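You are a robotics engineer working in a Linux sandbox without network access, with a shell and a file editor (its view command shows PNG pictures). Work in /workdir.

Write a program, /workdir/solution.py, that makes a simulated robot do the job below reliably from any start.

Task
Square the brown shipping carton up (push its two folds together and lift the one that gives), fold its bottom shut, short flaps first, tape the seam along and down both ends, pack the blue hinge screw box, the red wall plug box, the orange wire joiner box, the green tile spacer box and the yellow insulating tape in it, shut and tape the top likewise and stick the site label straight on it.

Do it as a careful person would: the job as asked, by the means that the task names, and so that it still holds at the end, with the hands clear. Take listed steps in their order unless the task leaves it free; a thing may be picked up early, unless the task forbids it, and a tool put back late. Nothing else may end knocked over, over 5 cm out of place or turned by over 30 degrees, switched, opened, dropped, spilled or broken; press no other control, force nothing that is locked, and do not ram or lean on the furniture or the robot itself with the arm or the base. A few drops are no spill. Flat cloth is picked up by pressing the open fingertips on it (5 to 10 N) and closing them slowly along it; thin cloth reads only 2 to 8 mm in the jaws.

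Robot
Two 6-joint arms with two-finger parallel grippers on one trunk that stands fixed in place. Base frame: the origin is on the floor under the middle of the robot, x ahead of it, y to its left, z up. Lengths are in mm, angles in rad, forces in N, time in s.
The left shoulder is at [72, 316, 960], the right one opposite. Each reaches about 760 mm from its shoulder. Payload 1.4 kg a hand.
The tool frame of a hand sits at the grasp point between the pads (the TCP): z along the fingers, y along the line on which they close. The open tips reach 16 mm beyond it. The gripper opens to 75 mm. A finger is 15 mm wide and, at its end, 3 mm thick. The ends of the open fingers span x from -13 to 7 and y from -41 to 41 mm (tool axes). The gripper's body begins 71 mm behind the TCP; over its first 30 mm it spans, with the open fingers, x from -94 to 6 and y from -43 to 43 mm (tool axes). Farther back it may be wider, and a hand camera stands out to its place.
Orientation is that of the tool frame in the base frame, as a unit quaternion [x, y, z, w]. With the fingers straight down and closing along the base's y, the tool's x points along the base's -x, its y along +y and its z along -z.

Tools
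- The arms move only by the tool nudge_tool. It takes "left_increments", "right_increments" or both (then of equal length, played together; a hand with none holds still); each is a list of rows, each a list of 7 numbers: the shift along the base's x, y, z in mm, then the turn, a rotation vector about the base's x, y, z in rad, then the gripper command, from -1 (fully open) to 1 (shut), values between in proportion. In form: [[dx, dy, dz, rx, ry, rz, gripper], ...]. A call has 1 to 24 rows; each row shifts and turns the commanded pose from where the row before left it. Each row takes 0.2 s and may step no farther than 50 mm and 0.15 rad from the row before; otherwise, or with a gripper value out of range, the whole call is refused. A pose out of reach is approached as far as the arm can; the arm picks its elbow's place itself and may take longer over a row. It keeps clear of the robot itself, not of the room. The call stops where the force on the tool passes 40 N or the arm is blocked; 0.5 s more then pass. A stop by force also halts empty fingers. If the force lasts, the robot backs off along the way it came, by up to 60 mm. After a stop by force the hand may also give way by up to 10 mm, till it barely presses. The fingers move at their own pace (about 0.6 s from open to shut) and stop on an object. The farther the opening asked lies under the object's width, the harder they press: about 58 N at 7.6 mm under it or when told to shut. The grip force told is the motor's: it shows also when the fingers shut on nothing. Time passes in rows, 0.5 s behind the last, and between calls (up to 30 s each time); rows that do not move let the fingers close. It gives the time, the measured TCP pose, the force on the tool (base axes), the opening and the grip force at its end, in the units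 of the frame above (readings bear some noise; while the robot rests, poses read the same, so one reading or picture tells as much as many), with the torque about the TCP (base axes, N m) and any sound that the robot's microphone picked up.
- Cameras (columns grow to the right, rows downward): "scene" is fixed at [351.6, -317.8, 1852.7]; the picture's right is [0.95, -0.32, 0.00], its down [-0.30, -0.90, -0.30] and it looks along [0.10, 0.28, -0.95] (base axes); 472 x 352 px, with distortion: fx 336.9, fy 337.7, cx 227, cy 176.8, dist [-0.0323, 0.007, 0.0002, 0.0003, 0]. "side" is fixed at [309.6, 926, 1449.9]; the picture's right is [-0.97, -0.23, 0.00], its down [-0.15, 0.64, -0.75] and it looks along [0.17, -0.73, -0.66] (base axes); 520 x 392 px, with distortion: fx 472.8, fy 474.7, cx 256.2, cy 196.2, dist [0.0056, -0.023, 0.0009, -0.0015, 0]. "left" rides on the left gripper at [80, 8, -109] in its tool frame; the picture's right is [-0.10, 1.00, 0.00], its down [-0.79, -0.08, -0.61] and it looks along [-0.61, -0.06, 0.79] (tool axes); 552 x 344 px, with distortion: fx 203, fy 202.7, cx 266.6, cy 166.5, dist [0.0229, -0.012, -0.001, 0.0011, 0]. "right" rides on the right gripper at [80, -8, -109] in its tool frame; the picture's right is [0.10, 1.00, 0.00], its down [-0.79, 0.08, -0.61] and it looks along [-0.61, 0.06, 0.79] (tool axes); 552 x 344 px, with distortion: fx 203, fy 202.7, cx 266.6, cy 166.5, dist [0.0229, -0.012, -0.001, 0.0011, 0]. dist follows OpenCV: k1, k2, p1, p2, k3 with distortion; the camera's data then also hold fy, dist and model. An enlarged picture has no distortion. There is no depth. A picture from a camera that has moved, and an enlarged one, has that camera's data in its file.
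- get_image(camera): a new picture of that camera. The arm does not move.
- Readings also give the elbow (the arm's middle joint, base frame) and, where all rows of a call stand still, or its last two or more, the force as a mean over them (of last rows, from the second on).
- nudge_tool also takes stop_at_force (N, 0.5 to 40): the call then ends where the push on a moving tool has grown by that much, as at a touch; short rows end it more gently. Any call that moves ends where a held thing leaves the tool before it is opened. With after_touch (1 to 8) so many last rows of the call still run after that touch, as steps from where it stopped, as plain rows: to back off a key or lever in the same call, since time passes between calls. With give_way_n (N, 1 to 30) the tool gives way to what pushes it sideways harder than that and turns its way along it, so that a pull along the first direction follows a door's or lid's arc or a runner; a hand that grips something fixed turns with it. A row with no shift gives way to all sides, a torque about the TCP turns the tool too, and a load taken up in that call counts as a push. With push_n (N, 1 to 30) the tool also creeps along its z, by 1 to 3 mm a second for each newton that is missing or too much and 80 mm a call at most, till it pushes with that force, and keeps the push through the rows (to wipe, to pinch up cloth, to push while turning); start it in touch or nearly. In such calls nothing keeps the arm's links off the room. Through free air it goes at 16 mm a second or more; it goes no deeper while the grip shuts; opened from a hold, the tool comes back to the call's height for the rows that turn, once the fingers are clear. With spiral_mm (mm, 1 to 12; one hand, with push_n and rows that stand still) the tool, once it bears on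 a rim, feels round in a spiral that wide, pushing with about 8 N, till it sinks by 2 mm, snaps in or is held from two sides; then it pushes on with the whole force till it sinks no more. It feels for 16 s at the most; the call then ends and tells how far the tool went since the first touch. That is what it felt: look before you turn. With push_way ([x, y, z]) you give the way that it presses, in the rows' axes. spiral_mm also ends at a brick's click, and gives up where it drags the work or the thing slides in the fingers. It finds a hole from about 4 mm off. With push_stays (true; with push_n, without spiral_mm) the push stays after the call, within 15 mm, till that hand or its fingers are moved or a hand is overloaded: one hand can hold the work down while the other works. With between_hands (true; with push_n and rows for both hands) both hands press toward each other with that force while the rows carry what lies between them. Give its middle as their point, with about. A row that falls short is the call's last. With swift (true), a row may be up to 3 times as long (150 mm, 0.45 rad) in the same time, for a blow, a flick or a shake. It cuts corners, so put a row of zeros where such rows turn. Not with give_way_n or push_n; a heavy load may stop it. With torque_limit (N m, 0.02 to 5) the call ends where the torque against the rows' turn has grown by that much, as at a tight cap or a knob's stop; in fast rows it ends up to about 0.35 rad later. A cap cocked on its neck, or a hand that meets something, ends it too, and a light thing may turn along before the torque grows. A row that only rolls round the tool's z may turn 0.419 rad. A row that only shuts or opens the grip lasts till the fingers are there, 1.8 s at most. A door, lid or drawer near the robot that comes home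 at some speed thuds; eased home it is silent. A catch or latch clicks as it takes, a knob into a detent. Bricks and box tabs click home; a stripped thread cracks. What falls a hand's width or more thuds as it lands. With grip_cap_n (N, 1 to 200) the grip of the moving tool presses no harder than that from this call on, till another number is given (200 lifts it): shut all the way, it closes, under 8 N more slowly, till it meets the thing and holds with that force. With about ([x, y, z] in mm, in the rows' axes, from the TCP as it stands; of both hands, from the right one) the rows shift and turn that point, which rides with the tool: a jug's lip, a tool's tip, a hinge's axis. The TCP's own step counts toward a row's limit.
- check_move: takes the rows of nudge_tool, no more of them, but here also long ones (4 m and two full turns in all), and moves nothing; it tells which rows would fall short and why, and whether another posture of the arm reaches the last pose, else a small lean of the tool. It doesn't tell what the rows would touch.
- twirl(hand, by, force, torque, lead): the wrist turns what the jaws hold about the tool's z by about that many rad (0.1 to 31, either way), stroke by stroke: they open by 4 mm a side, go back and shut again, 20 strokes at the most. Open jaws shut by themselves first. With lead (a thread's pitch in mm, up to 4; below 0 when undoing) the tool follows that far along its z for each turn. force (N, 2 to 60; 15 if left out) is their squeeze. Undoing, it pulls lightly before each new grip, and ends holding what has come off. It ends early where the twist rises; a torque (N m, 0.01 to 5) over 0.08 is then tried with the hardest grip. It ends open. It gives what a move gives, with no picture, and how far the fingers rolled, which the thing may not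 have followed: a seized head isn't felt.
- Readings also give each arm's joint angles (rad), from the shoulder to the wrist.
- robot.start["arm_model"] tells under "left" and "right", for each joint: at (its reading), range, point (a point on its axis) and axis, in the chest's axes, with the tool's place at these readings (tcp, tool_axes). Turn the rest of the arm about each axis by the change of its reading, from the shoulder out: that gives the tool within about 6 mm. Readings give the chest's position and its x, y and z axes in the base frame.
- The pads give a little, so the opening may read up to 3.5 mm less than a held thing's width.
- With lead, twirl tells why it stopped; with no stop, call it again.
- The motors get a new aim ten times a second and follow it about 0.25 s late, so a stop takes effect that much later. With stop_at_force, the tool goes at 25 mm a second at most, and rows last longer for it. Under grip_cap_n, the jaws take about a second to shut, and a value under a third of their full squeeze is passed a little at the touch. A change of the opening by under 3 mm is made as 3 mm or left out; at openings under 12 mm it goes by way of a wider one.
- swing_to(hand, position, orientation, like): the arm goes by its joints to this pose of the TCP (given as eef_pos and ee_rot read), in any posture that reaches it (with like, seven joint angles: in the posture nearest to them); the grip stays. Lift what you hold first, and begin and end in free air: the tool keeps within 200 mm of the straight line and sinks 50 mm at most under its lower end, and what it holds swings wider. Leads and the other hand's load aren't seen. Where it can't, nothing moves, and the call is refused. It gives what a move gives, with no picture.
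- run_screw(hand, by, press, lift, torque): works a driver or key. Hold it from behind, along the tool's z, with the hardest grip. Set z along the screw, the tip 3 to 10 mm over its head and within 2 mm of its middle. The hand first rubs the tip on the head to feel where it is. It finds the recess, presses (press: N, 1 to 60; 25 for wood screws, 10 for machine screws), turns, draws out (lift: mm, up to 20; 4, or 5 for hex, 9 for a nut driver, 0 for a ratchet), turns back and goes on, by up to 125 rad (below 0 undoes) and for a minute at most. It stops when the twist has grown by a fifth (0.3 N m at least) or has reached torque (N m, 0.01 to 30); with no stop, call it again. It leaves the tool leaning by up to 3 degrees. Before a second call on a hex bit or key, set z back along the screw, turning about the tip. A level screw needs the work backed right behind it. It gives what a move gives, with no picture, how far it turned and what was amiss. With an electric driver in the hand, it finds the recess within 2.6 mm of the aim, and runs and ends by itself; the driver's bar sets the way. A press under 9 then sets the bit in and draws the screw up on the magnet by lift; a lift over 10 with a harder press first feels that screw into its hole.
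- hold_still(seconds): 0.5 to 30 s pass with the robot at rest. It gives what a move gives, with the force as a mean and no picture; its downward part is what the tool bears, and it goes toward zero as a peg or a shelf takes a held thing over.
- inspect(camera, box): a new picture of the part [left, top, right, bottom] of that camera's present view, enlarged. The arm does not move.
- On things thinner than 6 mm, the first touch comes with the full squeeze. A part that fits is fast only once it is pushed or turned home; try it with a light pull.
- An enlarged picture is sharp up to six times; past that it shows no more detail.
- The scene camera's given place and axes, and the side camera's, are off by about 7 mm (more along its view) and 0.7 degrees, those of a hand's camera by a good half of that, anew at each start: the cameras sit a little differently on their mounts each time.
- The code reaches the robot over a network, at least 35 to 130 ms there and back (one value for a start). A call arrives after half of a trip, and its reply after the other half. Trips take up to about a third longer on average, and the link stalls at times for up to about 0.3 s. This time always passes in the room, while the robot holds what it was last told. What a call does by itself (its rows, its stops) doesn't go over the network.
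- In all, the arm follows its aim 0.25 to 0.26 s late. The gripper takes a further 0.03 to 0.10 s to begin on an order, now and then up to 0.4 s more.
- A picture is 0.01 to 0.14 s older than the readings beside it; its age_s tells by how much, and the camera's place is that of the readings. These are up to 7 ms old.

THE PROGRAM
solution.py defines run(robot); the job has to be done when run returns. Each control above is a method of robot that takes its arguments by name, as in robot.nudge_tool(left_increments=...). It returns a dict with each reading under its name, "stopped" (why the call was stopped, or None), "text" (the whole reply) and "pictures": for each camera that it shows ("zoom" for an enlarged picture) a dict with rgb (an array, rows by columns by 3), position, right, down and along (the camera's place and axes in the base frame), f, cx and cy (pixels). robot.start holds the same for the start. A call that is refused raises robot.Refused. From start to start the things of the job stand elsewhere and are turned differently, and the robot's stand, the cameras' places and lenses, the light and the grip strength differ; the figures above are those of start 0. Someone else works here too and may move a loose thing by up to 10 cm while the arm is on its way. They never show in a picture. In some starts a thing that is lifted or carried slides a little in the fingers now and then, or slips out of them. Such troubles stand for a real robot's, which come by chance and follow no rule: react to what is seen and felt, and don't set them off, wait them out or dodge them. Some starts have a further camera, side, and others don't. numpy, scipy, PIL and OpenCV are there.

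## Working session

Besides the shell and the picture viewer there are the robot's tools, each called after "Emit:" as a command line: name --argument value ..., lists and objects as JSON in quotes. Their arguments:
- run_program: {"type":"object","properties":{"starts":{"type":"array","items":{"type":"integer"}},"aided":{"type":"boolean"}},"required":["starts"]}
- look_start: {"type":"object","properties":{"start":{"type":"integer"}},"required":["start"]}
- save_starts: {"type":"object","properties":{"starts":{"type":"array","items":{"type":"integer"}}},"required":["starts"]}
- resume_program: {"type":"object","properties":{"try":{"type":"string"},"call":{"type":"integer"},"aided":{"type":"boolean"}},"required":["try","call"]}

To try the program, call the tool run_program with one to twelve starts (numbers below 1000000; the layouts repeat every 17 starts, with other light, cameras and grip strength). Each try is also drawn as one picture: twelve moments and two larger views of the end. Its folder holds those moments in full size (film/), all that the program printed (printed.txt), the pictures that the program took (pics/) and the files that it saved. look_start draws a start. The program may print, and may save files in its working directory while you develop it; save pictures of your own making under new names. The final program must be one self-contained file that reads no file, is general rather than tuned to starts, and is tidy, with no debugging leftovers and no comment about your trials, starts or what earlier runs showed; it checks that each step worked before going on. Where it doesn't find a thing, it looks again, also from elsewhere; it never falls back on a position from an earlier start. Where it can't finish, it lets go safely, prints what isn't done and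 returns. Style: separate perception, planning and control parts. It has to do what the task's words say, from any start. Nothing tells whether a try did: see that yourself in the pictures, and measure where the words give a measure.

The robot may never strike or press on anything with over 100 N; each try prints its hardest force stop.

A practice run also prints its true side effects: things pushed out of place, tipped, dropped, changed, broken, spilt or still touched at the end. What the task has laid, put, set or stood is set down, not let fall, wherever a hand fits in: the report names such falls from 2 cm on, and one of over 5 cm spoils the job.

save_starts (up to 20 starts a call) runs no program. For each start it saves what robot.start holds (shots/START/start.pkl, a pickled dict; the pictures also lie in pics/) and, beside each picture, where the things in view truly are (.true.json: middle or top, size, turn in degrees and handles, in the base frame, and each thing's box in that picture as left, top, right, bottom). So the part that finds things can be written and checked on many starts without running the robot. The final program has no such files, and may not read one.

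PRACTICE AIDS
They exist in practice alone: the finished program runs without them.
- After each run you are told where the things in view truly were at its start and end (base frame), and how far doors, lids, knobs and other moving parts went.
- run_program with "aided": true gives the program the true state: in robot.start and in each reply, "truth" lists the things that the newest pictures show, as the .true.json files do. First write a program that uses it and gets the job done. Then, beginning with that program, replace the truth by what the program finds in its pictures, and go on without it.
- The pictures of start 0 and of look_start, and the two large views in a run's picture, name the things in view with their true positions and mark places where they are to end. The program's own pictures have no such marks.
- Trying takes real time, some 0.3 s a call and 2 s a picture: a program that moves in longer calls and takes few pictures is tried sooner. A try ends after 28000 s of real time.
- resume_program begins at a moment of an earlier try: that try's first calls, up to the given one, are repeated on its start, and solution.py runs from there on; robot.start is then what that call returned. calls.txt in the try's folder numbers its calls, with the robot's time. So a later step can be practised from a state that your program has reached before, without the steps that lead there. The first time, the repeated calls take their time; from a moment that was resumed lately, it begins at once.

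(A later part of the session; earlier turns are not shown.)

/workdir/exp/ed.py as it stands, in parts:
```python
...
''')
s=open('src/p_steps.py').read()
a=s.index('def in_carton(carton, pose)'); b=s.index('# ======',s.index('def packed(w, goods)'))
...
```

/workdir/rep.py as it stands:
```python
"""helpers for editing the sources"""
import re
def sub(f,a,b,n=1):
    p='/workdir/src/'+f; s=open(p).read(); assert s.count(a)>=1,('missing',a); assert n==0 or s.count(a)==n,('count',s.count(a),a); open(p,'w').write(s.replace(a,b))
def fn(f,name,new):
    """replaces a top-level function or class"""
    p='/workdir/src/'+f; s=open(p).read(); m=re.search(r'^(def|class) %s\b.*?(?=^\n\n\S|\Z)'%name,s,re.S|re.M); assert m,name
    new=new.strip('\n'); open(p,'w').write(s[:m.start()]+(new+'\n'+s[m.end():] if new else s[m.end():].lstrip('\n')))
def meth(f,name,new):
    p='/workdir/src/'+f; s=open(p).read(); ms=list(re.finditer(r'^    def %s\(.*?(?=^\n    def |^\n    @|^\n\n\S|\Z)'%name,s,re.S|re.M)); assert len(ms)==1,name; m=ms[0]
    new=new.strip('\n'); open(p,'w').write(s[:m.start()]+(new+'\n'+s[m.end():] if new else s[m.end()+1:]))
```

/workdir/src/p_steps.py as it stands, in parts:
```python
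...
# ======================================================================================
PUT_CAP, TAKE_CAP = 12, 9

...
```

```bash
cd /workdir; export OMP_NUM_THREADS=1; python3 - <<'E'
from rep import *
sub('p_steps.py','PUT_CAP, TAKE_CAP = 12, 9','HOISTING_SQUEEZE, LOWERING_SQUEEZE = 9, 12  # light enough for the handle to pivot between the fingers')
sub('p_steps.py','TAKE_CAP','HOISTING_SQUEEZE'); sub('p_steps.py','PUT_CAP','LOWERING_SQUEEZE')
E
cat cfg.sh; sed -n 1,12p src/z_dev.py; ./cfg.sh "LAST_STEP=26; ASSIST=set(); TRIES=4"; timeout 550 ./dry.py 4 8 -s 0 26 2>&1 | tail -12
```

```text
#!/bin/bash
# cfg.sh 'python lines' [extra files]: build the dev program with these settings
cd /workdir; echo -e "$1" > exp/cfg.py; shift; for f in "$@"; do cat $f >> exp/cfg.py; done; ./mk.sh dev exp/cfg.py


# ---- development layer (never part of the final program) ----
import glob, io, os, pickle, sys, time, traceback
np.set_printoptions(precision=0, suppress=True, linewidth=220)
_LOG = open('log.txt', 'w')
SLOW = RENUMBER = None; TRIES = 4
LAST_STEP, SNAP, SNAP_CAMS, ASSIST, FORCE = 99, None, ('side',), set(), set()
def log(*a):
    print(*a, file=_LOG); _LOG.flush()
def fmt(v, k=0): return '(' + ' '.join('%.*f' % (k, x) for x in v) + ')'
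def cfmt(c): return 'none' if c is None else '%s%s y%.1f s%.0f %s' % ('L' if c.lying else 'S', fmt(c[:2]), c.yaw, c.shear, fmt(c.upper))
3 stand_up:5 lm3 L4:2
9 fold_long_flaps:10 rc L4:-8 L8:-8
9 fold_long_flaps:33 lc L4:-13 L8:-13
9 fold_long_flaps:34 lc L4:-13 L8:-13
16 second go L8
24 fold_long_flaps:10 rc L4:-8 L8:-8
24 fold_long_flaps:33 lc L4:-13 L8:-13
24 fold_long_flaps:34 lc L4:-13 L8:-13
25 tape_left_half:6 lo L4:5 L8:5
25 tape_left_half:9 lo L4:5 L8:5
25 tape_left_half:17 lo L4:5 L8:5
calls/robot s/cpu 4:317/808/39 8:329/821/33
```

Emit:
run_program --starts '[4,5,7,8,9,10,11,12,13,14,15,16]' --aided true

```text
start 4: the program ran to its end; ended at 1353 s after 1033 calls; force stops 0; side effects: none; picture: runs/076_start4/film.png
truly, at the start (base frame, mm): brown shipping carton middle [499.0, 107.0, 742.0], turned -83.0 degrees; blue hinge screw box middle [369.0, 294.0, 759.0], turned 110.0 degrees; brown shipping carton inside top [455.0, 101.0, 828.0], turned -83.0 degrees; red wall plug box middle [479.0, 466.0, 760.0], turned 114.0 degrees; orange wire joiner box middle [537.0, 361.0, 758.0], turned -15.0 degrees; green tile spacer box middle [357.0, 452.0, 757.0], turned -69.0 degrees; yellow insulating tape middle [637.0, 421.0, 749.0], turned -110.0 degrees; site label middle [426.0, -443.0, 815.0], turned -72.0 degrees; label feeder middle [451.0, -435.0, 777.0], turned -72.0 degrees; brown shipping carton right bottom flap middle [436.0, -108.0, 745.0], turned to -0.0 degrees (shut 90.0, open 0.0); red tape gun middle [564.0, -235.0, 769.0], turned -2.0 degrees; brown shipping carton back bottom flap middle [428.0, -74.0, 752.0], turned to 0.0 degrees (shut 90.0, open 0.0); brown shipping carton back wall middle [521.0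, -62.0, 752.0], turned to 178.0 degrees (shut 90.0, open 0.0)
truly, at the end (base frame, mm): brown shipping carton middle [538.0, -21.0, 792.0], turned -96.0 degrees; blue hinge screw box middle [492.0, -86.0, 766.0], turned 81.0 degrees; brown shipping carton inside top [452.0, -12.0, 748.0], turned -96.0 degrees; red wall plug box middle [416.0, -73.0, 767.0], turned 83.0 degrees; orange wire joiner box middle [499.0, 9.0, 764.0], turned -93.0 degrees; green tile spacer box middle [427.0, 21.0, 764.0], turned -96.0 degrees; yellow insulating tape middle [456.0, -74.0, 796.0], turned 160.0 degrees; site label middle [403.0, -7.0, 845.0], turned -5.0 degrees; label feeder middle [451.0, -435.0, 777.0], turned -72.0 degrees
truly, parts that move: brown shipping carton right bottom flap turns from 90 (shut) to 0 (open) degrees: -0 at the start, -0 to 122.5 on the way, 89.7 at the end; brown shipping carton back bottom flap turns from 90 (shut) to 0 (open) degrees: 0 at the start, -12.7 to 90.3 on the way, 90 at the end; brown shipping carton back wall turns from 90 (shut) to 0 (open) degrees: 178 at the start, 45 to 178 on the way, 91.7 at the end; brown shipping carton left bottom flap turns from 90 (shut) to 0 (open) degrees: 0 at the start, 0 to 122.4 on the way, 89.7 at the end; brown shipping carton left wall turns from 90 (shut) to 0 (open) degrees: 2 at the start, 2 to 89.7 on the way, 88.3 at the end; brown shipping carton front bottom flap turns from 90 (shut) to 0 (open) degrees: 0 at the start, -2.3 to 90.3 on the way, 90 at the end; brown shipping carton left top flap turns from 90 (shut) to 0 (open) degrees: 0 at the start, 0 to 123.6 on the way, 90 at the end; brown shipping carton front top flap turns from 90 (shut) to 0 (open) degrees: 0 at the start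, -8.6 to 90.3 on the way, 90.2 at the end
reached the end, cpu 81

start 5: the program ran to its end; ended at 1328 s after 1244 calls; force stops 0; side effects: none; picture: runs/076_start5/film.png
truly, at the start (base frame, mm): brown shipping carton middle [370.0, 0.0, 742.0], turned -90.0 degrees; blue hinge screw box middle [293.0, 357.0, 759.0], turned 36.0 degrees; brown shipping carton inside top [325.0, 0.0, 828.0], turned -90.0 degrees; red wall plug box middle [255.0, 186.0, 760.0], turned 117.0 degrees; orange wire joiner box middle [459.0, 380.0, 758.0], turned -22.0 degrees; green tile spacer box middle [366.0, 179.0, 757.0], turned -135.0 degrees; yellow insulating tape middle [540.0, 229.0, 749.0], turned -3.0 degrees; site label middle [290.0, -515.0, 815.0], turned -90.0 degrees; brown shipping carton back bottom flap middle [276.0, -170.0, 752.0], turned to 0.0 degrees (shut 90.0, open 0.0); brown shipping carton back wall middle [370.0, -170.0, 752.0], turned to 178.0 degrees (shut 90.0, open 0.0); brown shipping carton front bottom flap middle [276.0, 0.0, 742.0], turned to 0.0 degrees (shut 90.0, open 0.0); brown shipping carton left bottom flap middle [280.0, 35.0, 749.0], turned to 0.0 degrees (shut 90.0, open 0.0); brown shipping carton left wall middle [370.0, 35.0, 749.0], turned to 2.0 degrees (shut 90.0, open 0.0); brown shipping carton back top flap middle [464.0, -170.0, 752.0], turned to 0.0 degrees (shut 90.0, open 0.0); brown shipping carton front top flap middle [464.0, 0.0, 742.0], turned to 0.0 degrees (shut 90.0, open 0.0); brown shipping carton left top flap middle [460.0, 35.0, 749.0], turned to 0.0 degrees (shut 90.0, open 0.0)
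truly, at the end (base frame, mm): brown shipping carton middle [523.0, -10.0, 792.0], turned -90.0 degrees; blue hinge screw box middle [486.0, -77.0, 766.0], turned -89.0 degrees; brown shipping carton inside top [436.0, -10.0, 748.0], turned -90.0 degrees; red wall plug box middle [407.0, -76.0, 767.0], turned 89.0 degrees; orange wire joiner box middle [483.0, 12.0, 764.0], turned -88.0 degrees; yellow insulating tape middle [445.0, -70.0, 796.0], turned -98.0 degrees; site label middle [290.0, -515.0, 815.0], turned -90.0 degrees; label feeder middle [316.0, -515.0, 777.0], turned -90.0 degrees; red tape gun middle [538.0, -334.0, 767.0], turned -57.0 degrees
truly, parts that move: brown shipping carton back bottom flap turns from 90 (shut) to 0 (open) degrees: 0 at the start, -13.2 to 90.3 on the way, 90 at the end; brown shipping carton back wall turns from 90 (shut) to 0 (open) degrees: 178 at the start, 45 to 178 on the way, 91.3 at the end; brown shipping carton front bottom flap turns from 90 (shut) to 0 (open) degrees: 0 at the start, -1.5 to 90.3 on the way, 90 at the end; brown shipping carton left bottom flap turns from 90 (shut) to 0 (open) degrees: 0 at the start, -0.2 to 120.4 on the way, 89.7 at the end; brown shipping carton left wall turns from 90 (shut) to 0 (open) degrees: 2 at the start, 2 to 89.9 on the way, 88.7 at the end; brown shipping carton back top flap turns from 90 (shut) to 0 (open) degrees: 0 at the start, -0.5 to 90.3 on the way, 47.8 at the end; brown shipping carton front top flap turns from 90 (shut) to 0 (open) degrees: 0 at the start, -9.9 to 90.3 on the way, 52.8 at the end; brown shipping carton left top flap turns from 90 (shut) to 0 (open) degrees: 0 at the start, 0 to 123.7 on the way, 88.4 at the end
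gave up at 25 taping the top the tape gun is not to be found

start 7: the program ran to its end; ended at 846 s after 620 calls; force stops 0; side effects: none; picture: runs/076_start7/film.png
truly, at the start (base frame, mm): brown shipping carton middle [463.0, 18.0, 742.0], turned -107.0 degrees; blue hinge screw box middle [353.0, 405.0, 759.0], turned 166.0 degrees; brown shipping carton inside top [421.0, 31.0, 828.0], turned -107.0 degrees; red wall plug box middle [424.0, 232.0, 760.0], turned -176.0 degrees; orange wire joiner box middle [457.0, 330.0, 758.0], turned 107.0 degrees; green tile spacer box middle [617.0, 207.0, 757.0], turned -137.0 degrees; yellow insulating tape middle [557.0, 375.0, 749.0], turned -154.0 degrees; site label middle [349.0, -523.0, 815.0], turned -104.0 degrees; label feeder middle [374.0, -529.0, 777.0], turned -104.0 degrees; brown shipping carton left bottom flap middle [387.0, 78.0, 749.0], turned to 0.0 degrees (shut 90.0, open 0.0); brown shipping carton front bottom flap middle [373.0, 46.0, 742.0], turned to 0.0 degrees (shut 90.0, open 0.0); red tape gun middle [496.0, -359.0, 769.0], turned -5.0 degrees; brown shipping carton left wall middle [473.0, 52.0, 749.0], turned to 2.0 degrees (shut 90.0, open 0.0); brown shipping carton right wall middle [403.0, -178.0, 745.0], turned to 2.0 degrees (shut 90.0, open 0.0); brown shipping carton right bottom flap middle [317.0, -151.0, 745.0], turned to -0.0 degrees (shut 90.0, open 0.0); brown shipping carton back wall middle [414.0, -144.0, 752.0], turned to 178.0 degrees (shut 90.0, open 0.0)
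truly, at the end (base frame, mm): brown shipping carton middle [384.0, -11.0, 876.0], turned -96.0 degrees; blue hinge screw box middle [353.0, 405.0, 759.0], turned 166.0 degrees; brown shipping carton inside top [470.0, -20.0, 921.0], turned -96.0 degrees; red wall plug box middle [338.0, 246.0, 760.0], turned -176.0 degrees; orange wire joiner box middle [457.0, 330.0, 758.0], turned 107.0 degrees; green tile spacer box middle [621.0, 234.0, 757.0], turned -142.0 degrees; yellow insulating tape middle [557.0, 375.0, 749.0], turned -154.0 degrees; site label middle [349.0, -523.0, 815.0], turned -104.0 degrees; brown shipping carton left wall middle [482.0, 99.0, 876.0], turned to 87.8 degrees (shut 90.0, open 0.0); brown shipping carton left bottom flap middle [476.0, 56.0, 923.0], turned to 90.0 degrees (shut 90.0, open 0.0); brown shipping carton left top flap middle [482.0, 98.0, 787.0], turned to 1.2 degrees (shut 90.0, open 0.0); brown shipping carton front bottom flap middle [427.0, -15.0, 927.0], turned to 90.1 degrees (shut 90.0, open 0.0); brown shipping carton back bottom flap middle [513.0, -30.0, 927.0], turned to 90.3 degrees (shut 90.0, open 0.0); brown shipping carton back wall middle [556.0, -34.0, 876.0], turned to 92.2 degrees (shut 90.0, open 0.0); label feeder middle [374.0, -529.0, 777.0], turned -104.0 degrees; brown shipping carton right bottom flap middle [464.0, -101.0, 923.0], turned to 90.0 degrees (shut 90.0, open 0.0)
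truly, parts that move: brown shipping carton left bottom flap turns from 90 (shut) to 0 (open) degrees: 0 at the start, 0 to 117.6 on the way, 90 at the end; brown shipping carton front bottom flap turns from 90 (shut) to 0 (open) degrees: 0 at the start, -2 to 90.3 on the way, 90.1 at the end; brown shipping carton left wall turns from 90 (shut) to 0 (open) degrees: 2 at the start, 2 to 89.3 on the way, 87.8 at the end; brown shipping carton right wall turns from 90 (shut) to 0 (open) degrees: 2 at the start, 2 to 135 on the way, 87.8 at the end; brown shipping carton right bottom flap turns from 90 (shut) to 0 (open) degrees: -0 at the start, -0 to 120.5 on the way, 90 at the end; brown shipping carton back wall turns from 90 (shut) to 0 (open) degrees: 178 at the start, 45 to 178 on the way, 92.2 at the end; brown shipping carton back bottom flap turns from 90 (shut) to 0 (open) degrees: 0 at the start, -12.5 to 90.3 on the way, 90.3 at the end; brown shipping carton back top flap turns from 90 (shut) to 0 (open) degrees: 0 at the start, -1.7 to 1.9 on the way, 1.9 at the end
gave up at 10 taping the bottom taping the bottom did not work

start 8: the program ran to its end; ended at 873 s after 641 calls; force stops 0; side effects: none; picture: runs/076_start8/film.png
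truly, at the start (base frame, mm): brown shipping carton middle [470.0, 0.0, 742.0], turned -90.0 degrees; blue hinge screw box middle [334.0, 324.0, 759.0], turned 128.0 degrees; brown shipping carton inside top [425.0, 0.0, 828.0], turned -90.0 degrees; red wall plug box middle [338.0, 191.0, 760.0], turned 36.0 degrees; orange wire joiner box middle [647.0, 234.0, 758.0], turned 154.0 degrees; green tile spacer box middle [455.0, 246.0, 757.0], turned -9.0 degrees; yellow insulating tape middle [480.0, 332.0, 749.0], turned 23.0 degrees; site label middle [390.0, -515.0, 815.0], turned -90.0 degrees; brown shipping carton back bottom flap middle [376.0, -170.0, 752.0], turned to 0.0 degrees (shut 90.0, open 0.0); brown shipping carton front bottom flap middle [376.0, 0.0, 742.0], turned to 0.0 degrees (shut 90.0, open 0.0); brown shipping carton back wall middle [470.0, -170.0, 752.0], turned to 178.0 degrees (shut 90.0, open 0.0); brown shipping carton left bottom flap middle [380.0, 35.0, 749.0], turned to 0.0 degrees (shut 90.0, open 0.0); brown shipping carton left wall middle [470.0, 35.0, 749.0], turned to 2.0 degrees (shut 90.0, open 0.0); brown shipping carton back top flap middle [564.0, -170.0, 752.0], turned to 0.0 degrees (shut 90.0, open 0.0); brown shipping carton right top flap middle [560.0, -205.0, 745.0], turned to -0.0 degrees (shut 90.0, open 0.0); brown shipping carton left top flap middle [560.0, 35.0, 749.0], turned to 0.0 degrees (shut 90.0, open 0.0)
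truly, at the end (base frame, mm): brown shipping carton middle [367.0, -9.0, 876.0], turned -91.0 degrees; blue hinge screw box middle [334.0, 324.0, 759.0], turned 128.0 degrees; brown shipping carton inside top [454.0, -10.0, 921.0], turned -91.0 degrees; red wall plug box middle [335.0, 195.0, 760.0], turned 37.0 degrees; orange wire joiner box middle [647.0, 234.0, 758.0], turned 154.0 degrees; green tile spacer box middle [455.0, 246.0, 757.0], turned -9.0 degrees; yellow insulating tape middle [480.0, 332.0, 749.0], turned 23.0 degrees; site label middle [390.0, -515.0, 815.0], turned -90.0 degrees; brown shipping carton left wall middle [455.0, 109.0, 876.0], turned to 87.9 degrees (shut 90.0, open 0.0); brown shipping carton left bottom flap middle [453.0, 66.0, 923.0], turned to 90.0 degrees (shut 90.0, open 0.0); brown shipping carton left top flap middle [455.0, 109.0, 787.0], turned to 0.0 degrees (shut 90.0, open 0.0); brown shipping carton back bottom flap middle [497.0, -16.0, 927.0], turned to 90.3 degrees (shut 90.0, open 0.0); brown shipping carton front bottom flap middle [410.0, -9.0, 927.0], turned to 90.2 degrees (shut 90.0, open 0.0); brown shipping carton back wall middle [540.0, -17.0, 876.0], turned to 92.1 degrees (shut 90.0, open 0.0); brown shipping carton back top flap middle [540.0, -17.0, 783.0], turned to 0.4 degrees (shut 90.0, open 0.0); brown shipping carton front top flap middle [367.0, -9.0, 783.0], turned to 0.1 degrees (shut 90.0, open 0.0)
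truly, parts that move: brown shipping carton back bottom flap turns from 90 (shut) to 0 (open) degrees: 0 at the start, -12.6 to 90.3 on the way, 90.3 at the end; brown shipping carton front bottom flap turns from 90 (shut) to 0 (open) degrees: 0 at the start, -2.2 to 90.3 on the way, 90.2 at the end; brown shipping carton back wall turns from 90 (shut) to 0 (open) degrees: 178 at the start, 45 to 178 on the way, 92.1 at the end; brown shipping carton left bottom flap turns from 90 (shut) to 0 (open) degrees: 0 at the start, 0 to 122.2 on the way, 90 at the end; brown shipping carton left wall turns from 90 (shut) to 0 (open) degrees: 2 at the start, 2 to 89.7 on the way, 87.9 at the end; brown shipping carton back top flap turns from 90 (shut) to 0 (open) degrees: 0 at the start, -1.8 to 1.8 on the way, 0.4 at the end; brown shipping carton right top flap turns from 90 (shut) to 0 (open) degrees: -0 at the start, -0 to -0 on the way, 0 at the end; brown shipping carton left top flap turns from 90 (shut) to 0 (open) degrees: 0 at the start, 0 to 0 on the way, 0 at the end
gave up at 10 taping the bottom taping the bottom did not work

start 9: the program ran to its end; ended at 561 s after 426 calls; force stops 0; side effects: none; picture: runs/076_start9/film.png
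truly, at the start (base frame, mm): brown shipping carton middle [437.0, 26.0, 742.0], turned -83.0 degrees; blue hinge screw box middle [430.0, 354.0, 759.0], turned 91.0 degrees; brown shipping carton inside top [393.0, 20.0, 828.0], turned -83.0 degrees; red wall plug box middle [337.0, 292.0, 760.0], turned -115.0 degrees; orange wire joiner box middle [633.0, 298.0, 758.0], turned 80.0 degrees; green tile spacer box middle [538.0, 265.0, 757.0], turned 119.0 degrees; yellow insulating tape middle [641.0, 445.0, 749.0], turned 59.0 degrees; site label middle [450.0, -507.0, 815.0], turned -78.0 degrees; brown shipping carton front bottom flap middle [344.0, 14.0, 742.0], turned to 0.0 degrees (shut 90.0, open 0.0); brown shipping carton back bottom flap middle [366.0, -155.0, 752.0], turned to 0.0 degrees (shut 90.0, open 0.0); brown shipping carton left bottom flap middle [344.0, 49.0, 749.0], turned to 0.0 degrees (shut 90.0, open 0.0); brown shipping carton right bottom flap middle [374.0, -189.0, 745.0], turned to -0.0 degrees (shut 90.0, open 0.0); brown shipping carton left wall middle [433.0, 61.0, 749.0], turned to 2.0 degrees (shut 90.0, open 0.0); brown shipping carton back wall middle [459.0, -143.0, 752.0], turned to 178.0 degrees (shut 90.0, open 0.0); brown shipping carton right wall middle [464.0, -178.0, 745.0], turned to 2.0 degrees (shut 90.0, open 0.0); brown shipping carton front top flap middle [530.0, 38.0, 742.0], turned to 0.0 degrees (shut 90.0, open 0.0)
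truly, at the end (base frame, mm): brown shipping carton middle [375.0, -11.0, 876.0], turned -92.0 degrees; blue hinge screw box middle [430.0, 354.0, 759.0], turned 91.0 degrees; brown shipping carton inside top [462.0, -14.0, 921.0], turned -92.0 degrees; red wall plug box middle [337.0, 292.0, 760.0], turned -115.0 degrees; orange wire joiner box middle [633.0, 298.0, 758.0], turned 80.0 degrees; green tile spacer box middle [538.0, 267.0, 757.0], turned 119.0 degrees; yellow insulating tape middle [641.0, 445.0, 749.0], turned 59.0 degrees; site label middle [450.0, -507.0, 815.0], turned -78.0 degrees; brown shipping carton right wall middle [457.0, -138.0, 876.0], turned to 88.5 degrees (shut 90.0, open 0.0); brown shipping carton right bottom flap middle [460.0, -95.0, 923.0], turned to 90.0 degrees (shut 90.0, open 0.0); red tape gun middle [413.0, -301.0, 769.0], turned 76.0 degrees; label feeder middle [476.0, -502.0, 777.0], turned -78.0 degrees; brown shipping carton right top flap middle [457.0, -137.0, 787.0], turned to 0.7 degrees (shut 90.0, open 0.0); brown shipping carton front bottom flap middle [418.0, -12.0, 927.0], turned to 90.2 degrees (shut 90.0, open 0.0); brown shipping carton back bottom flap middle [505.0, -20.0, 927.0], turned to 90.3 degrees (shut 90.0, open 0.0); brown shipping carton back wall middle [549.0, -22.0, 876.0], turned to 91.5 degrees (shut 90.0, open 0.0)
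truly, parts that move: brown shipping carton front bottom flap turns from 90 (shut) to 0 (open) degrees: 0 at the start, -1.9 to 90.3 on the way, 90.2 at the end; brown shipping carton back bottom flap turns from 90 (shut) to 0 (open) degrees: 0 at the start, -13.9 to 90.3 on the way, 90.3 at the end; brown shipping carton left bottom flap turns from 90 (shut) to 0 (open) degrees: 0 at the start, 0 to 122.1 on the way, 90 at the end; brown shipping carton right bottom flap turns from 90 (shut) to 0 (open) degrees: -0 at the start, -0.2 to 121.6 on the way, 90 at the end; brown shipping carton left wall turns from 90 (shut) to 0 (open) degrees: 2 at the start, 2 to 89.5 on the way, 88.5 at the end; brown shipping carton back wall turns from 90 (shut) to 0 (open) degrees: 178 at the start, 45 to 178 on the way, 91.5 at the end; brown shipping carton right wall turns from 90 (shut) to 0 (open) degrees: 2 at the start, 2 to 135 on the way, 88.5 at the end; brown shipping carton front top flap turns from 90 (shut) to 0 (open) degrees: 0 at the start, 0 to 3.4 on the way, 0.6 at the end
gave up at 10 taping the bottom a move is out of reach

start 10: the program ran to its end; ended at 788 s after 628 calls; force stops 0; side effects: none; picture: runs/076_start10/film.png
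truly, at the start (base frame, mm): brown shipping carton middle [435.0, -18.0, 742.0], turned -99.0 degrees; blue hinge screw box middle [531.0, 406.0, 759.0], turned 177.0 degrees; brown shipping carton inside top [391.0, -11.0, 828.0], turned -99.0 degrees; red wall plug box middle [316.0, 202.0, 760.0], turned -4.0 degrees; orange wire joiner box middle [426.0, 370.0, 758.0], turned 85.0 degrees; green tile spacer box middle [559.0, 228.0, 757.0], turned 108.0 degrees; yellow insulating tape middle [271.0, 311.0, 749.0], turned -108.0 degrees; site label middle [373.0, -533.0, 815.0], turned -115.0 degrees; brown shipping carton back bottom flap middle [316.0, -171.0, 752.0], turned to 0.0 degrees (shut 90.0, open 0.0); brown shipping carton front bottom flap middle [343.0, -4.0, 742.0], turned to 0.0 degrees (shut 90.0, open 0.0); brown shipping carton left bottom flap middle [352.0, 30.0, 749.0], turned to 0.0 degrees (shut 90.0, open 0.0); brown shipping carton back wall middle [409.0, -186.0, 752.0], turned to 178.0 degrees (shut 90.0, open 0.0); brown shipping carton left wall middle [441.0, 16.0, 749.0], turned to 2.0 degrees (shut 90.0, open 0.0); brown shipping carton back top flap middle [501.0, -201.0, 752.0], turned to 0.0 degrees (shut 90.0, open 0.0); brown shipping carton front top flap middle [528.0, -33.0, 742.0], turned to 0.0 degrees (shut 90.0, open 0.0); brown shipping carton left top flap middle [530.0, 2.0, 749.0], turned to 0.0 degrees (shut 90.0, open 0.0)
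truly, at the end (base frame, mm): brown shipping carton middle [390.0, -7.0, 876.0], turned -95.0 degrees; blue hinge screw box middle [531.0, 406.0, 759.0], turned 177.0 degrees; brown shipping carton inside top [477.0, -14.0, 921.0], turned -95.0 degrees; red wall plug box middle [315.0, 216.0, 760.0], turned 7.0 degrees; orange wire joiner box middle [426.0, 370.0, 758.0], turned 85.0 degrees; green tile spacer box middle [559.0, 238.0, 757.0], turned 106.0 degrees; yellow insulating tape middle [271.0, 311.0, 749.0], turned -108.0 degrees; site label middle [373.0, -533.0, 815.0], turned -115.0 degrees; brown shipping carton left wall middle [487.0, 104.0, 876.0], turned to 87.7 degrees (shut 90.0, open 0.0); brown shipping carton left bottom flap middle [482.0, 61.0, 923.0], turned to 89.8 degrees (shut 90.0, open 0.0); brown shipping carton left top flap middle [487.0, 103.0, 787.0], turned to 1.3 degrees (shut 90.0, open 0.0); brown shipping carton front bottom flap middle [433.0, -10.0, 927.0], turned to 89.9 degrees (shut 90.0, open 0.0); brown shipping carton back bottom flap middle [520.0, -24.0, 927.0], turned to 90.1 degrees (shut 90.0, open 0.0); brown shipping carton back wall middle [563.0, -28.0, 876.0], turned to 92.3 degrees (shut 90.0, open 0.0); brown shipping carton front top flap middle [391.0, -7.0, 783.0], turned to 0.6 degrees (shut 90.0, open 0.0); brown shipping carton back top flap middle [562.0, -28.0, 783.0], turned to 1.0 degrees (shut 90.0, open 0.0)
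truly, parts that move: brown shipping carton back bottom flap turns from 90 (shut) to 0 (open) degrees: 0 at the start, -14.1 to 90.3 on the way, 90.1 at the end; brown shipping carton front bottom flap turns from 90 (shut) to 0 (open) degrees: 0 at the start, -2.3 to 90.3 on the way, 89.9 at the end; brown shipping carton left bottom flap turns from 90 (shut) to 0 (open) degrees: 0 at the start, 0 to 120.2 on the way, 89.8 at the end; brown shipping carton back wall turns from 90 (shut) to 0 (open) degrees: 178 at the start, 45 to 178 on the way, 92.3 at the end; brown shipping carton left wall turns from 90 (shut) to 0 (open) degrees: 2 at the start, 2 to 89.9 on the way, 87.7 at the end; brown shipping carton back top flap turns from 90 (shut) to 0 (open) degrees: 0 at the start, -1.2 to 1.1 on the way, 1 at the end; brown shipping carton front top flap turns from 90 (shut) to 0 (open) degrees: 0 at the start, 0 to 3 on the way, 0.6 at the end; brown shipping carton left top flap turns from 90 (shut) to 0 (open) degrees: 0 at the start, 0 to 1.3 on the way, 1.3 at the end
gave up at 10 taping the bottom taping the bottom did not work

start 11: the program ran to its end; ended at 852 s after 668 calls; force stops 0; side effects: none; picture: runs/076_start11/film.png
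truly, at the start (base frame, mm): brown shipping carton middle [420.0, 0.0, 742.0], turned -90.0 degrees; blue hinge screw box middle [291.0, 390.0, 759.0], turned -43.0 degrees; brown shipping carton inside top [375.0, 0.0, 828.0], turned -90.0 degrees; red wall plug box middle [340.0, 195.0, 760.0], turned -2.0 degrees; orange wire joiner box middle [301.0, 267.0, 758.0], turned -178.0 degrees; green tile spacer box middle [478.0, 179.0, 757.0], turned -174.0 degrees; yellow insulating tape middle [590.0, 227.0, 749.0], turned 121.0 degrees; site label middle [340.0, -515.0, 815.0], turned -90.0 degrees; label feeder middle [366.0, -515.0, 777.0], turned -90.0 degrees; red tape gun middle [444.0, -391.0, 769.0], turned 2.0 degrees; brown shipping carton left bottom flap middle [330.0, 35.0, 749.0], turned to 0.0 degrees (shut 90.0, open 0.0); brown shipping carton front bottom flap middle [326.0, 0.0, 742.0], turned to 0.0 degrees (shut 90.0, open 0.0); brown shipping carton left wall middle [420.0, 35.0, 749.0], turned to 2.0 degrees (shut 90.0, open 0.0); brown shipping carton right bottom flap middle [330.0, -205.0, 745.0], turned to -0.0 degrees (shut 90.0, open 0.0); brown shipping carton back bottom flap middle [326.0, -170.0, 752.0], turned to 0.0 degrees (shut 90.0, open 0.0); brown shipping carton back wall middle [420.0, -170.0, 752.0], turned to 178.0 degrees (shut 90.0, open 0.0)
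truly, at the end (base frame, mm): brown shipping carton middle [363.0, -16.0, 876.0], turned -91.0 degrees; blue hinge screw box middle [291.0, 390.0, 759.0], turned -43.0 degrees; brown shipping carton inside top [450.0, -17.0, 921.0], turned -91.0 degrees; red wall plug box middle [339.0, 203.0, 760.0], turned 5.0 degrees; orange wire joiner box middle [301.0, 267.0, 758.0], turned -178.0 degrees; green tile spacer box middle [479.0, 203.0, 757.0], turned -180.0 degrees; yellow insulating tape middle [590.0, 227.0, 749.0], turned 121.0 degrees; site label middle [340.0, -515.0, 815.0], turned -90.0 degrees; brown shipping carton left wall middle [453.0, 102.0, 876.0], turned to 88.3 degrees (shut 90.0, open 0.0); brown shipping carton left bottom flap middle [451.0, 59.0, 923.0], turned to 90.0 degrees (shut 90.0, open 0.0); brown shipping carton left top flap middle [453.0, 102.0, 787.0], turned to 0.0 degrees (shut 90.0, open 0.0); brown shipping carton front bottom flap middle [407.0, -16.0, 927.0], turned to 90.2 degrees (shut 90.0, open 0.0); brown shipping carton back bottom flap middle [494.0, -23.0, 927.0], turned to 90.3 degrees (shut 90.0, open 0.0); brown shipping carton back wall middle [537.0, -24.0, 876.0], turned to 91.7 degrees (shut 90.0, open 0.0); brown shipping carton front top flap middle [363.0, -16.0, 783.0], turned to -0.1 degrees (shut 90.0, open 0.0); label feeder middle [366.0, -515.0, 777.0], turned -90.0 degrees
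truly, parts that move: brown shipping carton left bottom flap turns from 90 (shut) to 0 (open) degrees: 0 at the start, 0 to 117.7 on the way, 90 at the end; brown shipping carton front bottom flap turns from 90 (shut) to 0 (open) degrees: 0 at the start, -0.6 to 90.3 on the way, 90.2 at the end; brown shipping carton left wall turns from 90 (shut) to 0 (open) degrees: 2 at the start, 2 to 89.5 on the way, 88.3 at the end; brown shipping carton right bottom flap turns from 90 (shut) to 0 (open) degrees: -0 at the start, -0 to 120.1 on the way, 90 at the end; brown shipping carton back bottom flap turns from 90 (shut) to 0 (open) degrees: 0 at the start, -13.4 to 90.3 on the way, 90.3 at the end; brown shipping carton back wall turns from 90 (shut) to 0 (open) degrees: 178 at the start, 45 to 178 on the way, 91.7 at the end; brown shipping carton back top flap turns from 90 (shut) to 0 (open) degrees: 0 at the start, -0.8 to 1.5 on the way, 0.6 at the end; brown shipping carton left top flap turns from 90 (shut) to 0 (open) degrees: 0 at the start, 0 to 0 on the way, 0 at the end
gave up at 10 taping the bottom taping the bottom did not work

start 12: the program ran to its end; ended at 651 s after 659 calls; force stops 0; side effects: none; picture: runs/076_start12/film.png
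truly, at the start (base frame, mm): brown shipping carton middle [377.0, 121.0, 742.0], turned -75.0 degrees; blue hinge screw box middle [359.0, 471.0, 759.0], turned 131.0 degrees; brown shipping carton inside top [334.0, 110.0, 828.0], turned -75.0 degrees; red wall plug box middle [513.0, 355.0, 760.0], turned -79.0 degrees; orange wire joiner box middle [508.0, 530.0, 758.0], turned 128.0 degrees; green tile spacer box middle [638.0, 459.0, 757.0], turned -112.0 degrees; yellow insulating tape middle [354.0, 373.0, 749.0], turned 176.0 degrees; site label middle [490.0, -396.0, 815.0], turned -81.0 degrees; brown shipping carton back bottom flap middle [329.0, -67.0, 752.0], turned to 0.0 degrees (shut 90.0, open 0.0); brown shipping carton front bottom flap middle [286.0, 97.0, 742.0], turned to 0.0 degrees (shut 90.0, open 0.0); brown shipping carton left bottom flap middle [281.0, 132.0, 749.0], turned to 0.0 degrees (shut 90.0, open 0.0); brown shipping carton back wall middle [420.0, -44.0, 752.0], turned to 178.0 degrees (shut 90.0, open 0.0); brown shipping carton left wall middle [368.0, 155.0, 749.0], turned to 2.0 degrees (shut 90.0, open 0.0); brown shipping carton left top flap middle [456.0, 177.0, 749.0], turned to 0.0 degrees (shut 90.0, open 0.0); brown shipping carton back top flap middle [511.0, -20.0, 752.0], turned to 0.0 degrees (shut 90.0, open 0.0); brown shipping carton front top flap middle [468.0, 144.0, 742.0], turned to 0.0 degrees (shut 90.0, open 0.0)
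truly, at the end (base frame, mm): brown shipping carton middle [354.0, -7.0, 876.0], turned -91.0 degrees; blue hinge screw box middle [359.0, 471.0, 759.0], turned 131.0 degrees; brown shipping carton inside top [441.0, -8.0, 921.0], turned -91.0 degrees; red wall plug box middle [513.0, 355.0, 760.0], turned -79.0 degrees; orange wire joiner box middle [508.0, 530.0, 758.0], turned 128.0 degrees; green tile spacer box middle [638.0, 459.0, 757.0], turned -112.0 degrees; yellow insulating tape middle [354.0, 373.0, 749.0], turned 176.0 degrees; site label middle [490.0, -396.0, 815.0], turned -81.0 degrees; label feeder middle [515.0, -392.0, 777.0], turned -81.0 degrees
truly, parts that move: brown shipping carton back bottom flap turns from 90 (shut) to 0 (open) degrees: 0 at the start, -14 to 90.3 on the way, 52.8 at the end; brown shipping carton front bottom flap turns from 90 (shut) to 0 (open) degrees: 0 at the start, -1.3 to 90.3 on the way, 47.3 at the end; brown shipping carton left bottom flap turns from 90 (shut) to 0 (open) degrees: 0 at the start, 0 to 120.8 on the way, 88.3 at the end; brown shipping carton back wall turns from 90 (shut) to 0 (open) degrees: 178 at the start, 45 to 178 on the way, 91.4 at the end; brown shipping carton left wall turns from 90 (shut) to 0 (open) degrees: 2 at the start, 2 to 89.5 on the way, 88.6 at the end; brown shipping carton left top flap turns from 90 (shut) to 0 (open) degrees: 0 at the start, 0 to 0 on the way, 0 at the end; brown shipping carton back top flap turns from 90 (shut) to 0 (open) degrees: 0 at the start, -1.3 to 1 on the way, 0.7 at the end; brown shipping carton front top flap turns from 90 (shut) to 0 (open) degrees: 0 at the start, 0 to 2.8 on the way, 2.3 at the end
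gave up at 10 taping the bottom the fingers do not get down round the tape gun's handle

start 13: the program ran to its end; ended at 887 s after 672 calls; force stops 0; side effects: none; picture: runs/076_start13/film.png
truly, at the start (base frame, mm): brown shipping carton middle [370.0, 0.0, 742.0], turned -90.0 degrees; blue hinge screw box middle [246.0, 322.0, 759.0], turned -175.0 degrees; brown shipping carton inside top [325.0, 0.0, 828.0], turned -90.0 degrees; red wall plug box middle [274.0, 216.0, 760.0], turned -159.0 degrees; orange wire joiner box middle [346.0, 375.0, 758.0], turned 93.0 degrees; green tile spacer box middle [393.0, 260.0, 757.0], turned -102.0 degrees; yellow insulating tape middle [517.0, 308.0, 749.0], turned -164.0 degrees; site label middle [290.0, -515.0, 815.0], turned -90.0 degrees; brown shipping carton back bottom flap middle [276.0, -170.0, 752.0], turned to 0.0 degrees (shut 90.0, open 0.0); brown shipping carton front bottom flap middle [276.0, 0.0, 742.0], turned to 0.0 degrees (shut 90.0, open 0.0); brown shipping carton left bottom flap middle [280.0, 35.0, 749.0], turned to 0.0 degrees (shut 90.0, open 0.0); brown shipping carton back wall middle [370.0, -170.0, 752.0], turned to 178.0 degrees (shut 90.0, open 0.0); brown shipping carton right bottom flap middle [280.0, -205.0, 745.0], turned to -0.0 degrees (shut 90.0, open 0.0); brown shipping carton left wall middle [370.0, 35.0, 749.0], turned to 2.0 degrees (shut 90.0, open 0.0); brown shipping carton right wall middle [370.0, -205.0, 745.0], turned to 2.0 degrees (shut 90.0, open 0.0); brown shipping carton left top flap middle [460.0, 35.0, 749.0], turned to 0.0 degrees (shut 90.0, open 0.0)
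truly, at the end (base frame, mm): brown shipping carton middle [363.0, -14.0, 876.0], turned -90.0 degrees; blue hinge screw box middle [246.0, 322.0, 759.0], turned -175.0 degrees; brown shipping carton inside top [450.0, -15.0, 921.0], turned -90.0 degrees; red wall plug box middle [274.0, 216.0, 760.0], turned -159.0 degrees; orange wire joiner box middle [346.0, 375.0, 758.0], turned 93.0 degrees; green tile spacer box middle [393.0, 260.0, 757.0], turned -102.0 degrees; yellow insulating tape middle [517.0, 308.0, 749.0], turned -164.0 degrees; site label middle [290.0, -515.0, 815.0], turned -90.0 degrees; brown shipping carton left wall middle [451.0, 105.0, 876.0], turned to 88.5 degrees (shut 90.0, open 0.0); brown shipping carton left bottom flap middle [450.0, 62.0, 923.0], turned to 90.0 degrees (shut 90.0, open 0.0); brown shipping carton left top flap middle [451.0, 105.0, 787.0], turned to 0.0 degrees (shut 90.0, open 0.0); brown shipping carton front bottom flap middle [407.0, -14.0, 927.0], turned to 90.2 degrees (shut 90.0, open 0.0); brown shipping carton back bottom flap middle [494.0, -19.0, 927.0], turned to 90.3 degrees (shut 90.0, open 0.0); brown shipping carton back wall middle [537.0, -19.0, 876.0], turned to 91.5 degrees (shut 90.0, open 0.0); brown shipping carton front top flap middle [363.0, -14.0, 783.0], turned to -0.1 degrees (shut 90.0, open 0.0); brown shipping carton back top flap middle [537.0, -19.0, 783.0], turned to 0.5 degrees (shut 90.0, open 0.0)
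truly, parts that move: brown shipping carton back bottom flap turns from 90 (shut) to 0 (open) degrees: 0 at the start, -12.8 to 90.3 on the way, 90.3 at the end; brown shipping carton front bottom flap turns from 90 (shut) to 0 (open) degrees: 0 at the start, -1.3 to 90.3 on the way, 90.2 at the end; brown shipping carton left bottom flap turns from 90 (shut) to 0 (open) degrees: 0 at the start, 0 to 121.7 on the way, 90 at the end; brown shipping carton back wall turns from 90 (shut) to 0 (open) degrees: 178 at the start, 45 to 178 on the way, 91.5 at the end; brown shipping carton right bottom flap turns from 90 (shut) to 0 (open) degrees: -0 at the start, -0 to 120.3 on the way, 90 at the end; brown shipping carton left wall turns from 90 (shut) to 0 (open) degrees: 2 at the start, 2 to 89.9 on the way, 88.5 at the end; brown shipping carton right wall turns from 90 (shut) to 0 (open) degrees: 2 at the start, 2 to 135 on the way, 88.5 at the end; brown shipping carton left top flap turns from 90 (shut) to 0 (open) degrees: 0 at the start, 0 to 0 on the way, 0 at the end
gave up at 10 taping the bottom taping the bottom did not work

start 14: the program ran to its end; ended at 820 s after 635 calls; force stops 0; side effects: none; picture: runs/076_start14/film.png
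truly, at the start (base frame, mm): brown shipping carton middle [393.0, -15.0, 742.0], turned -82.0 degrees; blue hinge screw box middle [431.0, 293.0, 759.0], turned 123.0 degrees; brown shipping carton inside top [349.0, -21.0, 828.0], turned -82.0 degrees; red wall plug box middle [434.0, 170.0, 760.0], turned -9.0 degrees; orange wire joiner box middle [330.0, 293.0, 758.0], turned 76.0 degrees; green tile spacer box middle [567.0, 261.0, 757.0], turned -98.0 degrees; yellow insulating tape middle [699.0, 267.0, 749.0], turned 84.0 degrees; site label middle [353.0, -528.0, 815.0], turned -120.0 degrees; brown shipping carton back bottom flap middle [324.0, -196.0, 752.0], turned to 0.0 degrees (shut 90.0, open 0.0); brown shipping carton front bottom flap middle [300.0, -28.0, 742.0], turned to 0.0 degrees (shut 90.0, open 0.0); brown shipping carton right bottom flap middle [332.0, -230.0, 745.0], turned to -0.0 degrees (shut 90.0, open 0.0); brown shipping carton back wall middle [416.0, -183.0, 752.0], turned to 178.0 degrees (shut 90.0, open 0.0); brown shipping carton left bottom flap middle [299.0, 7.0, 749.0], turned to 0.0 degrees (shut 90.0, open 0.0); brown shipping carton right wall middle [421.0, -218.0, 745.0], turned to 2.0 degrees (shut 90.0, open 0.0); brown shipping carton left wall middle [388.0, 20.0, 749.0], turned to 2.0 degrees (shut 90.0, open 0.0); brown shipping carton back top flap middle [509.0, -170.0, 752.0], turned to 0.0 degrees (shut 90.0, open 0.0)
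truly, at the end (base frame, mm): brown shipping carton middle [368.0, -12.0, 876.0], turned -92.0 degrees; blue hinge screw box middle [430.0, 313.0, 759.0], turned 122.0 degrees; brown shipping carton inside top [455.0, -14.0, 921.0], turned -92.0 degrees; red wall plug box middle [436.0, 233.0, 760.0], turned 4.0 degrees; orange wire joiner box middle [330.0, 293.0, 758.0], turned 76.0 degrees; green tile spacer box middle [567.0, 261.0, 757.0], turned -98.0 degrees; yellow insulating tape middle [699.0, 267.0, 749.0], turned 84.0 degrees; site label middle [353.0, -528.0, 815.0], turned -120.0 degrees; brown shipping carton left wall middle [459.0, 105.0, 876.0], turned to 88.1 degrees (shut 90.0, open 0.0); brown shipping carton left bottom flap middle [456.0, 62.0, 923.0], turned to 90.0 degrees (shut 90.0, open 0.0); brown shipping carton left top flap middle [459.0, 105.0, 787.0], turned to 0.0 degrees (shut 90.0, open 0.0); brown shipping carton back bottom flap middle [498.0, -21.0, 927.0], turned to 90.3 degrees (shut 90.0, open 0.0); brown shipping carton back wall middle [541.0, -22.0, 876.0], turned to 91.9 degrees (shut 90.0, open 0.0); brown shipping carton front bottom flap middle [411.0, -13.0, 927.0], turned to 90.2 degrees (shut 90.0, open 0.0); brown shipping carton back top flap middle [541.0, -22.0, 783.0], turned to 0.9 degrees (shut 90.0, open 0.0); label feeder middle [376.0, -541.0, 777.0], turned -120.0 degrees
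truly, parts that move: brown shipping carton back bottom flap turns from 90 (shut) to 0 (open) degrees: 0 at the start, -12.7 to 90.3 on the way, 90.3 at the end; brown shipping carton front bottom flap turns from 90 (shut) to 0 (open) degrees: 0 at the start, -2.2 to 90.3 on the way, 90.2 at the end; brown shipping carton right bottom flap turns from 90 (shut) to 0 (open) degrees: -0 at the start, -0 to 119.9 on the way, 90 at the end; brown shipping carton back wall turns from 90 (shut) to 0 (open) degrees: 178 at the start, 45 to 178 on the way, 91.9 at the end; brown shipping carton left bottom flap turns from 90 (shut) to 0 (open) degrees: 0 at the start, 0 to 119.2 on the way, 90 at the end; brown shipping carton right wall turns from 90 (shut) to 0 (open) degrees: 2 at the start, 2 to 135 on the way, 88.1 at the end; brown shipping carton left wall turns from 90 (shut) to 0 (open) degrees: 2 at the start, 2 to 89.1 on the way, 88.1 at the end; brown shipping carton back top flap turns from 90 (shut) to 0 (open) degrees: 0 at the start, -1.2 to 1.2 on the way, 0.9 at the end
gave up at 10 taping the bottom taping the bottom did not work

start 15: the program ran to its end; ended at 799 s after 612 calls; force stops 0; side effects: none; picture: runs/076_start15/film.png
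truly, at the start (base frame, mm): brown shipping carton middle [404.0, -20.0, 742.0], turned -103.0 degrees; blue hinge screw box middle [299.0, 359.0, 759.0], turned 53.0 degrees; brown shipping carton inside top [361.0, -10.0, 828.0], turned -103.0 degrees; red wall plug box middle [407.0, 364.0, 760.0], turned -74.0 degrees; orange wire joiner box middle [536.0, 200.0, 758.0], turned 97.0 degrees; green tile spacer box middle [339.0, 230.0, 757.0], turned 58.0 degrees; yellow insulating tape middle [555.0, 367.0, 749.0], turned -28.0 degrees; site label middle [403.0, -553.0, 815.0], turned -109.0 degrees; label feeder middle [428.0, -561.0, 777.0], turned -109.0 degrees; brown shipping carton right wall middle [360.0, -220.0, 745.0], turned to 2.0 degrees (shut 90.0, open 0.0); brown shipping carton right bottom flap middle [272.0, -200.0, 745.0], turned to -0.0 degrees (shut 90.0, open 0.0); brown shipping carton left bottom flap middle [324.0, 34.0, 749.0], turned to 0.0 degrees (shut 90.0, open 0.0); brown shipping carton right top flap middle [447.0, -240.0, 745.0], turned to -0.0 degrees (shut 90.0, open 0.0); brown shipping carton back wall middle [367.0, -186.0, 752.0], turned to 178.0 degrees (shut 90.0, open 0.0); red tape gun middle [523.0, -356.0, 769.0], turned 0.0 degrees; brown shipping carton back bottom flap middle [276.0, -165.0, 752.0], turned to 0.0 degrees (shut 90.0, open 0.0)
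truly, at the end (base frame, mm): brown shipping carton middle [386.0, -9.0, 876.0], turned -93.0 degrees; blue hinge screw box middle [299.0, 359.0, 759.0], turned 53.0 degrees; brown shipping carton inside top [473.0, -14.0, 921.0], turned -93.0 degrees; red wall plug box middle [407.0, 364.0, 760.0], turned -74.0 degrees; orange wire joiner box middle [531.0, 268.0, 758.0], turned 96.0 degrees; green tile spacer box middle [337.0, 250.0, 757.0], turned 57.0 degrees; yellow insulating tape middle [555.0, 367.0, 749.0], turned -28.0 degrees; site label middle [403.0, -553.0, 815.0], turned -109.0 degrees; brown shipping carton left wall middle [479.0, 106.0, 876.0], turned to 88.8 degrees (shut 90.0, open 0.0); brown shipping carton left bottom flap middle [476.0, 63.0, 923.0], turned to 90.0 degrees (shut 90.0, open 0.0); brown shipping carton left top flap middle [479.0, 106.0, 787.0], turned to 0.8 degrees (shut 90.0, open 0.0); brown shipping carton back bottom flap middle [516.0, -19.0, 927.0], turned to 90.3 degrees (shut 90.0, open 0.0); brown shipping carton front bottom flap middle [429.0, -11.0, 928.0], turned to 88.7 degrees (shut 90.0, open 0.0); brown shipping carton back wall middle [559.0, -22.0, 876.0], turned to 91.2 degrees (shut 90.0, open 0.0); brown shipping carton back top flap middle [559.0, -22.0, 783.0], turned to 0.3 degrees (shut 90.0, open 0.0); brown shipping carton right bottom flap middle [469.0, -94.0, 923.0], turned to 90.0 degrees (shut 90.0, open 0.0)
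truly, parts that move: brown shipping carton right wall turns from 90 (shut) to 0 (open) degrees: 2 at the start, 2 to 135 on the way, 88.8 at the end; brown shipping carton right bottom flap turns from 90 (shut) to 0 (open) degrees: -0 at the start, -0 to 118.4 on the way, 90 at the end; brown shipping carton left bottom flap turns from 90 (shut) to 0 (open) degrees: 0 at the start, -0.2 to 122.4 on the way, 90 at the end; brown shipping carton right top flap turns from 90 (shut) to 0 (open) degrees: -0 at the start, -0 to -0 on the way, -0 at the end; brown shipping carton back wall turns from 90 (shut) to 0 (open) degrees: 178 at the start, 45 to 178 on the way, 91.2 at the end; brown shipping carton back bottom flap turns from 90 (shut) to 0 (open) degrees: 0 at the start, -14.9 to 90.3 on the way, 90.3 at the end; brown shipping carton back top flap turns from 90 (shut) to 0 (open) degrees: 0 at the start, -0.3 to 1.6 on the way, 0.3 at the end; brown shipping carton left wall turns from 90 (shut) to 0 (open) degrees: 2 at the start, 2 to 88.9 on the way, 88.8 at the end
gave up at 10 taping the bottom taping the bottom did not work

start 16: the program ran to its end; ended at 893 s after 741 calls; force stops 0; side effects: none; picture: runs/076_start16/film.png
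truly, at the start (base frame, mm): brown shipping carton middle [520.0, 50.0, 742.0], turned -90.0 degrees; blue hinge screw box middle [462.0, 410.0, 759.0], turned 132.0 degrees; brown shipping carton inside top [475.0, 50.0, 828.0], turned -90.0 degrees; red wall plug box middle [440.0, 245.0, 760.0], turned -2.0 degrees; orange wire joiner box middle [567.0, 318.0, 758.0], turned 176.0 degrees; green tile spacer box middle [672.0, 232.0, 757.0], turned 41.0 degrees; yellow insulating tape middle [634.0, 423.0, 749.0], turned -103.0 degrees; site label middle [440.0, -465.0, 815.0], turned -90.0 degrees; brown shipping carton back bottom flap middle [426.0, -120.0, 752.0], turned to 0.0 degrees (shut 90.0, open 0.0); brown shipping carton right bottom flap middle [430.0, -155.0, 745.0], turned to -0.0 degrees (shut 90.0, open 0.0); brown shipping carton front bottom flap middle [426.0, 50.0, 742.0], turned to 0.0 degrees (shut 90.0, open 0.0); brown shipping carton back wall middle [520.0, -120.0, 752.0], turned to 178.0 degrees (shut 90.0, open 0.0); brown shipping carton left bottom flap middle [430.0, 85.0, 749.0], turned to 0.0 degrees (shut 90.0, open 0.0); brown shipping carton right wall middle [520.0, -155.0, 745.0], turned to 2.0 degrees (shut 90.0, open 0.0); brown shipping carton left wall middle [520.0, 85.0, 749.0], turned to 2.0 degrees (shut 90.0, open 0.0); brown shipping carton back top flap middle [614.0, -120.0, 752.0], turned to 0.0 degrees (shut 90.0, open 0.0)
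truly, at the end (base frame, mm): brown shipping carton middle [350.0, -1.0, 876.0], turned -90.0 degrees; blue hinge screw box middle [462.0, 410.0, 759.0], turned 132.0 degrees; brown shipping carton inside top [437.0, -2.0, 921.0], turned -90.0 degrees; red wall plug box middle [440.0, 245.0, 760.0], turned -2.0 degrees; orange wire joiner box middle [567.0, 318.0, 758.0], turned 176.0 degrees; green tile spacer box middle [672.0, 232.0, 757.0], turned 41.0 degrees; yellow insulating tape middle [634.0, 423.0, 749.0], turned -103.0 degrees; site label middle [440.0, -465.0, 815.0], turned -90.0 degrees; brown shipping carton left wall middle [437.0, 117.0, 876.0], turned to 87.8 degrees (shut 90.0, open 0.0); brown shipping carton left bottom flap middle [435.0, 74.0, 923.0], turned to 90.0 degrees (shut 90.0, open 0.0); brown shipping carton left top flap middle [437.0, 117.0, 787.0], turned to 0.0 degrees (shut 90.0, open 0.0); brown shipping carton back bottom flap middle [480.0, -8.0, 927.0], turned to 90.2 degrees (shut 90.0, open 0.0); brown shipping carton front bottom flap middle [393.0, -2.0, 927.0], turned to 90.2 degrees (shut 90.0, open 0.0); brown shipping carton back wall middle [523.0, -8.0, 876.0], turned to 92.2 degrees (shut 90.0, open 0.0); brown shipping carton back top flap middle [524.0, -8.0, 783.0], turned to -0.1 degrees (shut 90.0, open 0.0); brown shipping carton front top flap middle [351.0, -1.0, 783.0], turned to 1.5 degrees (shut 90.0, open 0.0)
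truly, parts that move: brown shipping carton back bottom flap turns from 90 (shut) to 0 (open) degrees: 0 at the start, -13.9 to 90.3 on the way, 90.2 at the end; brown shipping carton right bottom flap turns from 90 (shut) to 0 (open) degrees: -0 at the start, -0 to 120.7 on the way, 90 at the end; brown shipping carton front bottom flap turns from 90 (shut) to 0 (open) degrees: 0 at the start, -2.5 to 90.3 on the way, 90.2 at the end; brown shipping carton back wall turns from 90 (shut) to 0 (open) degrees: 178 at the start, 45 to 178 on the way, 92.2 at the end; brown shipping carton left bottom flap turns from 90 (shut) to 0 (open) degrees: 0 at the start, 0 to 121.5 on the way, 90 at the end; brown shipping carton right wall turns from 90 (shut) to 0 (open) degrees: 2 at the start, 2 to 135 on the way, 87.8 at the end; brown shipping carton left wall turns from 90 (shut) to 0 (open) degrees: 2 at the start, 2 to 90.2 on the way, 87.8 at the end; brown shipping carton back top flap turns from 90 (shut) to 0 (open) degrees: 0 at the start, -1.4 to 1.4 on the way, -0.1 at the end
gave up at 10 taping the bottom the tape gun is not to be found
```

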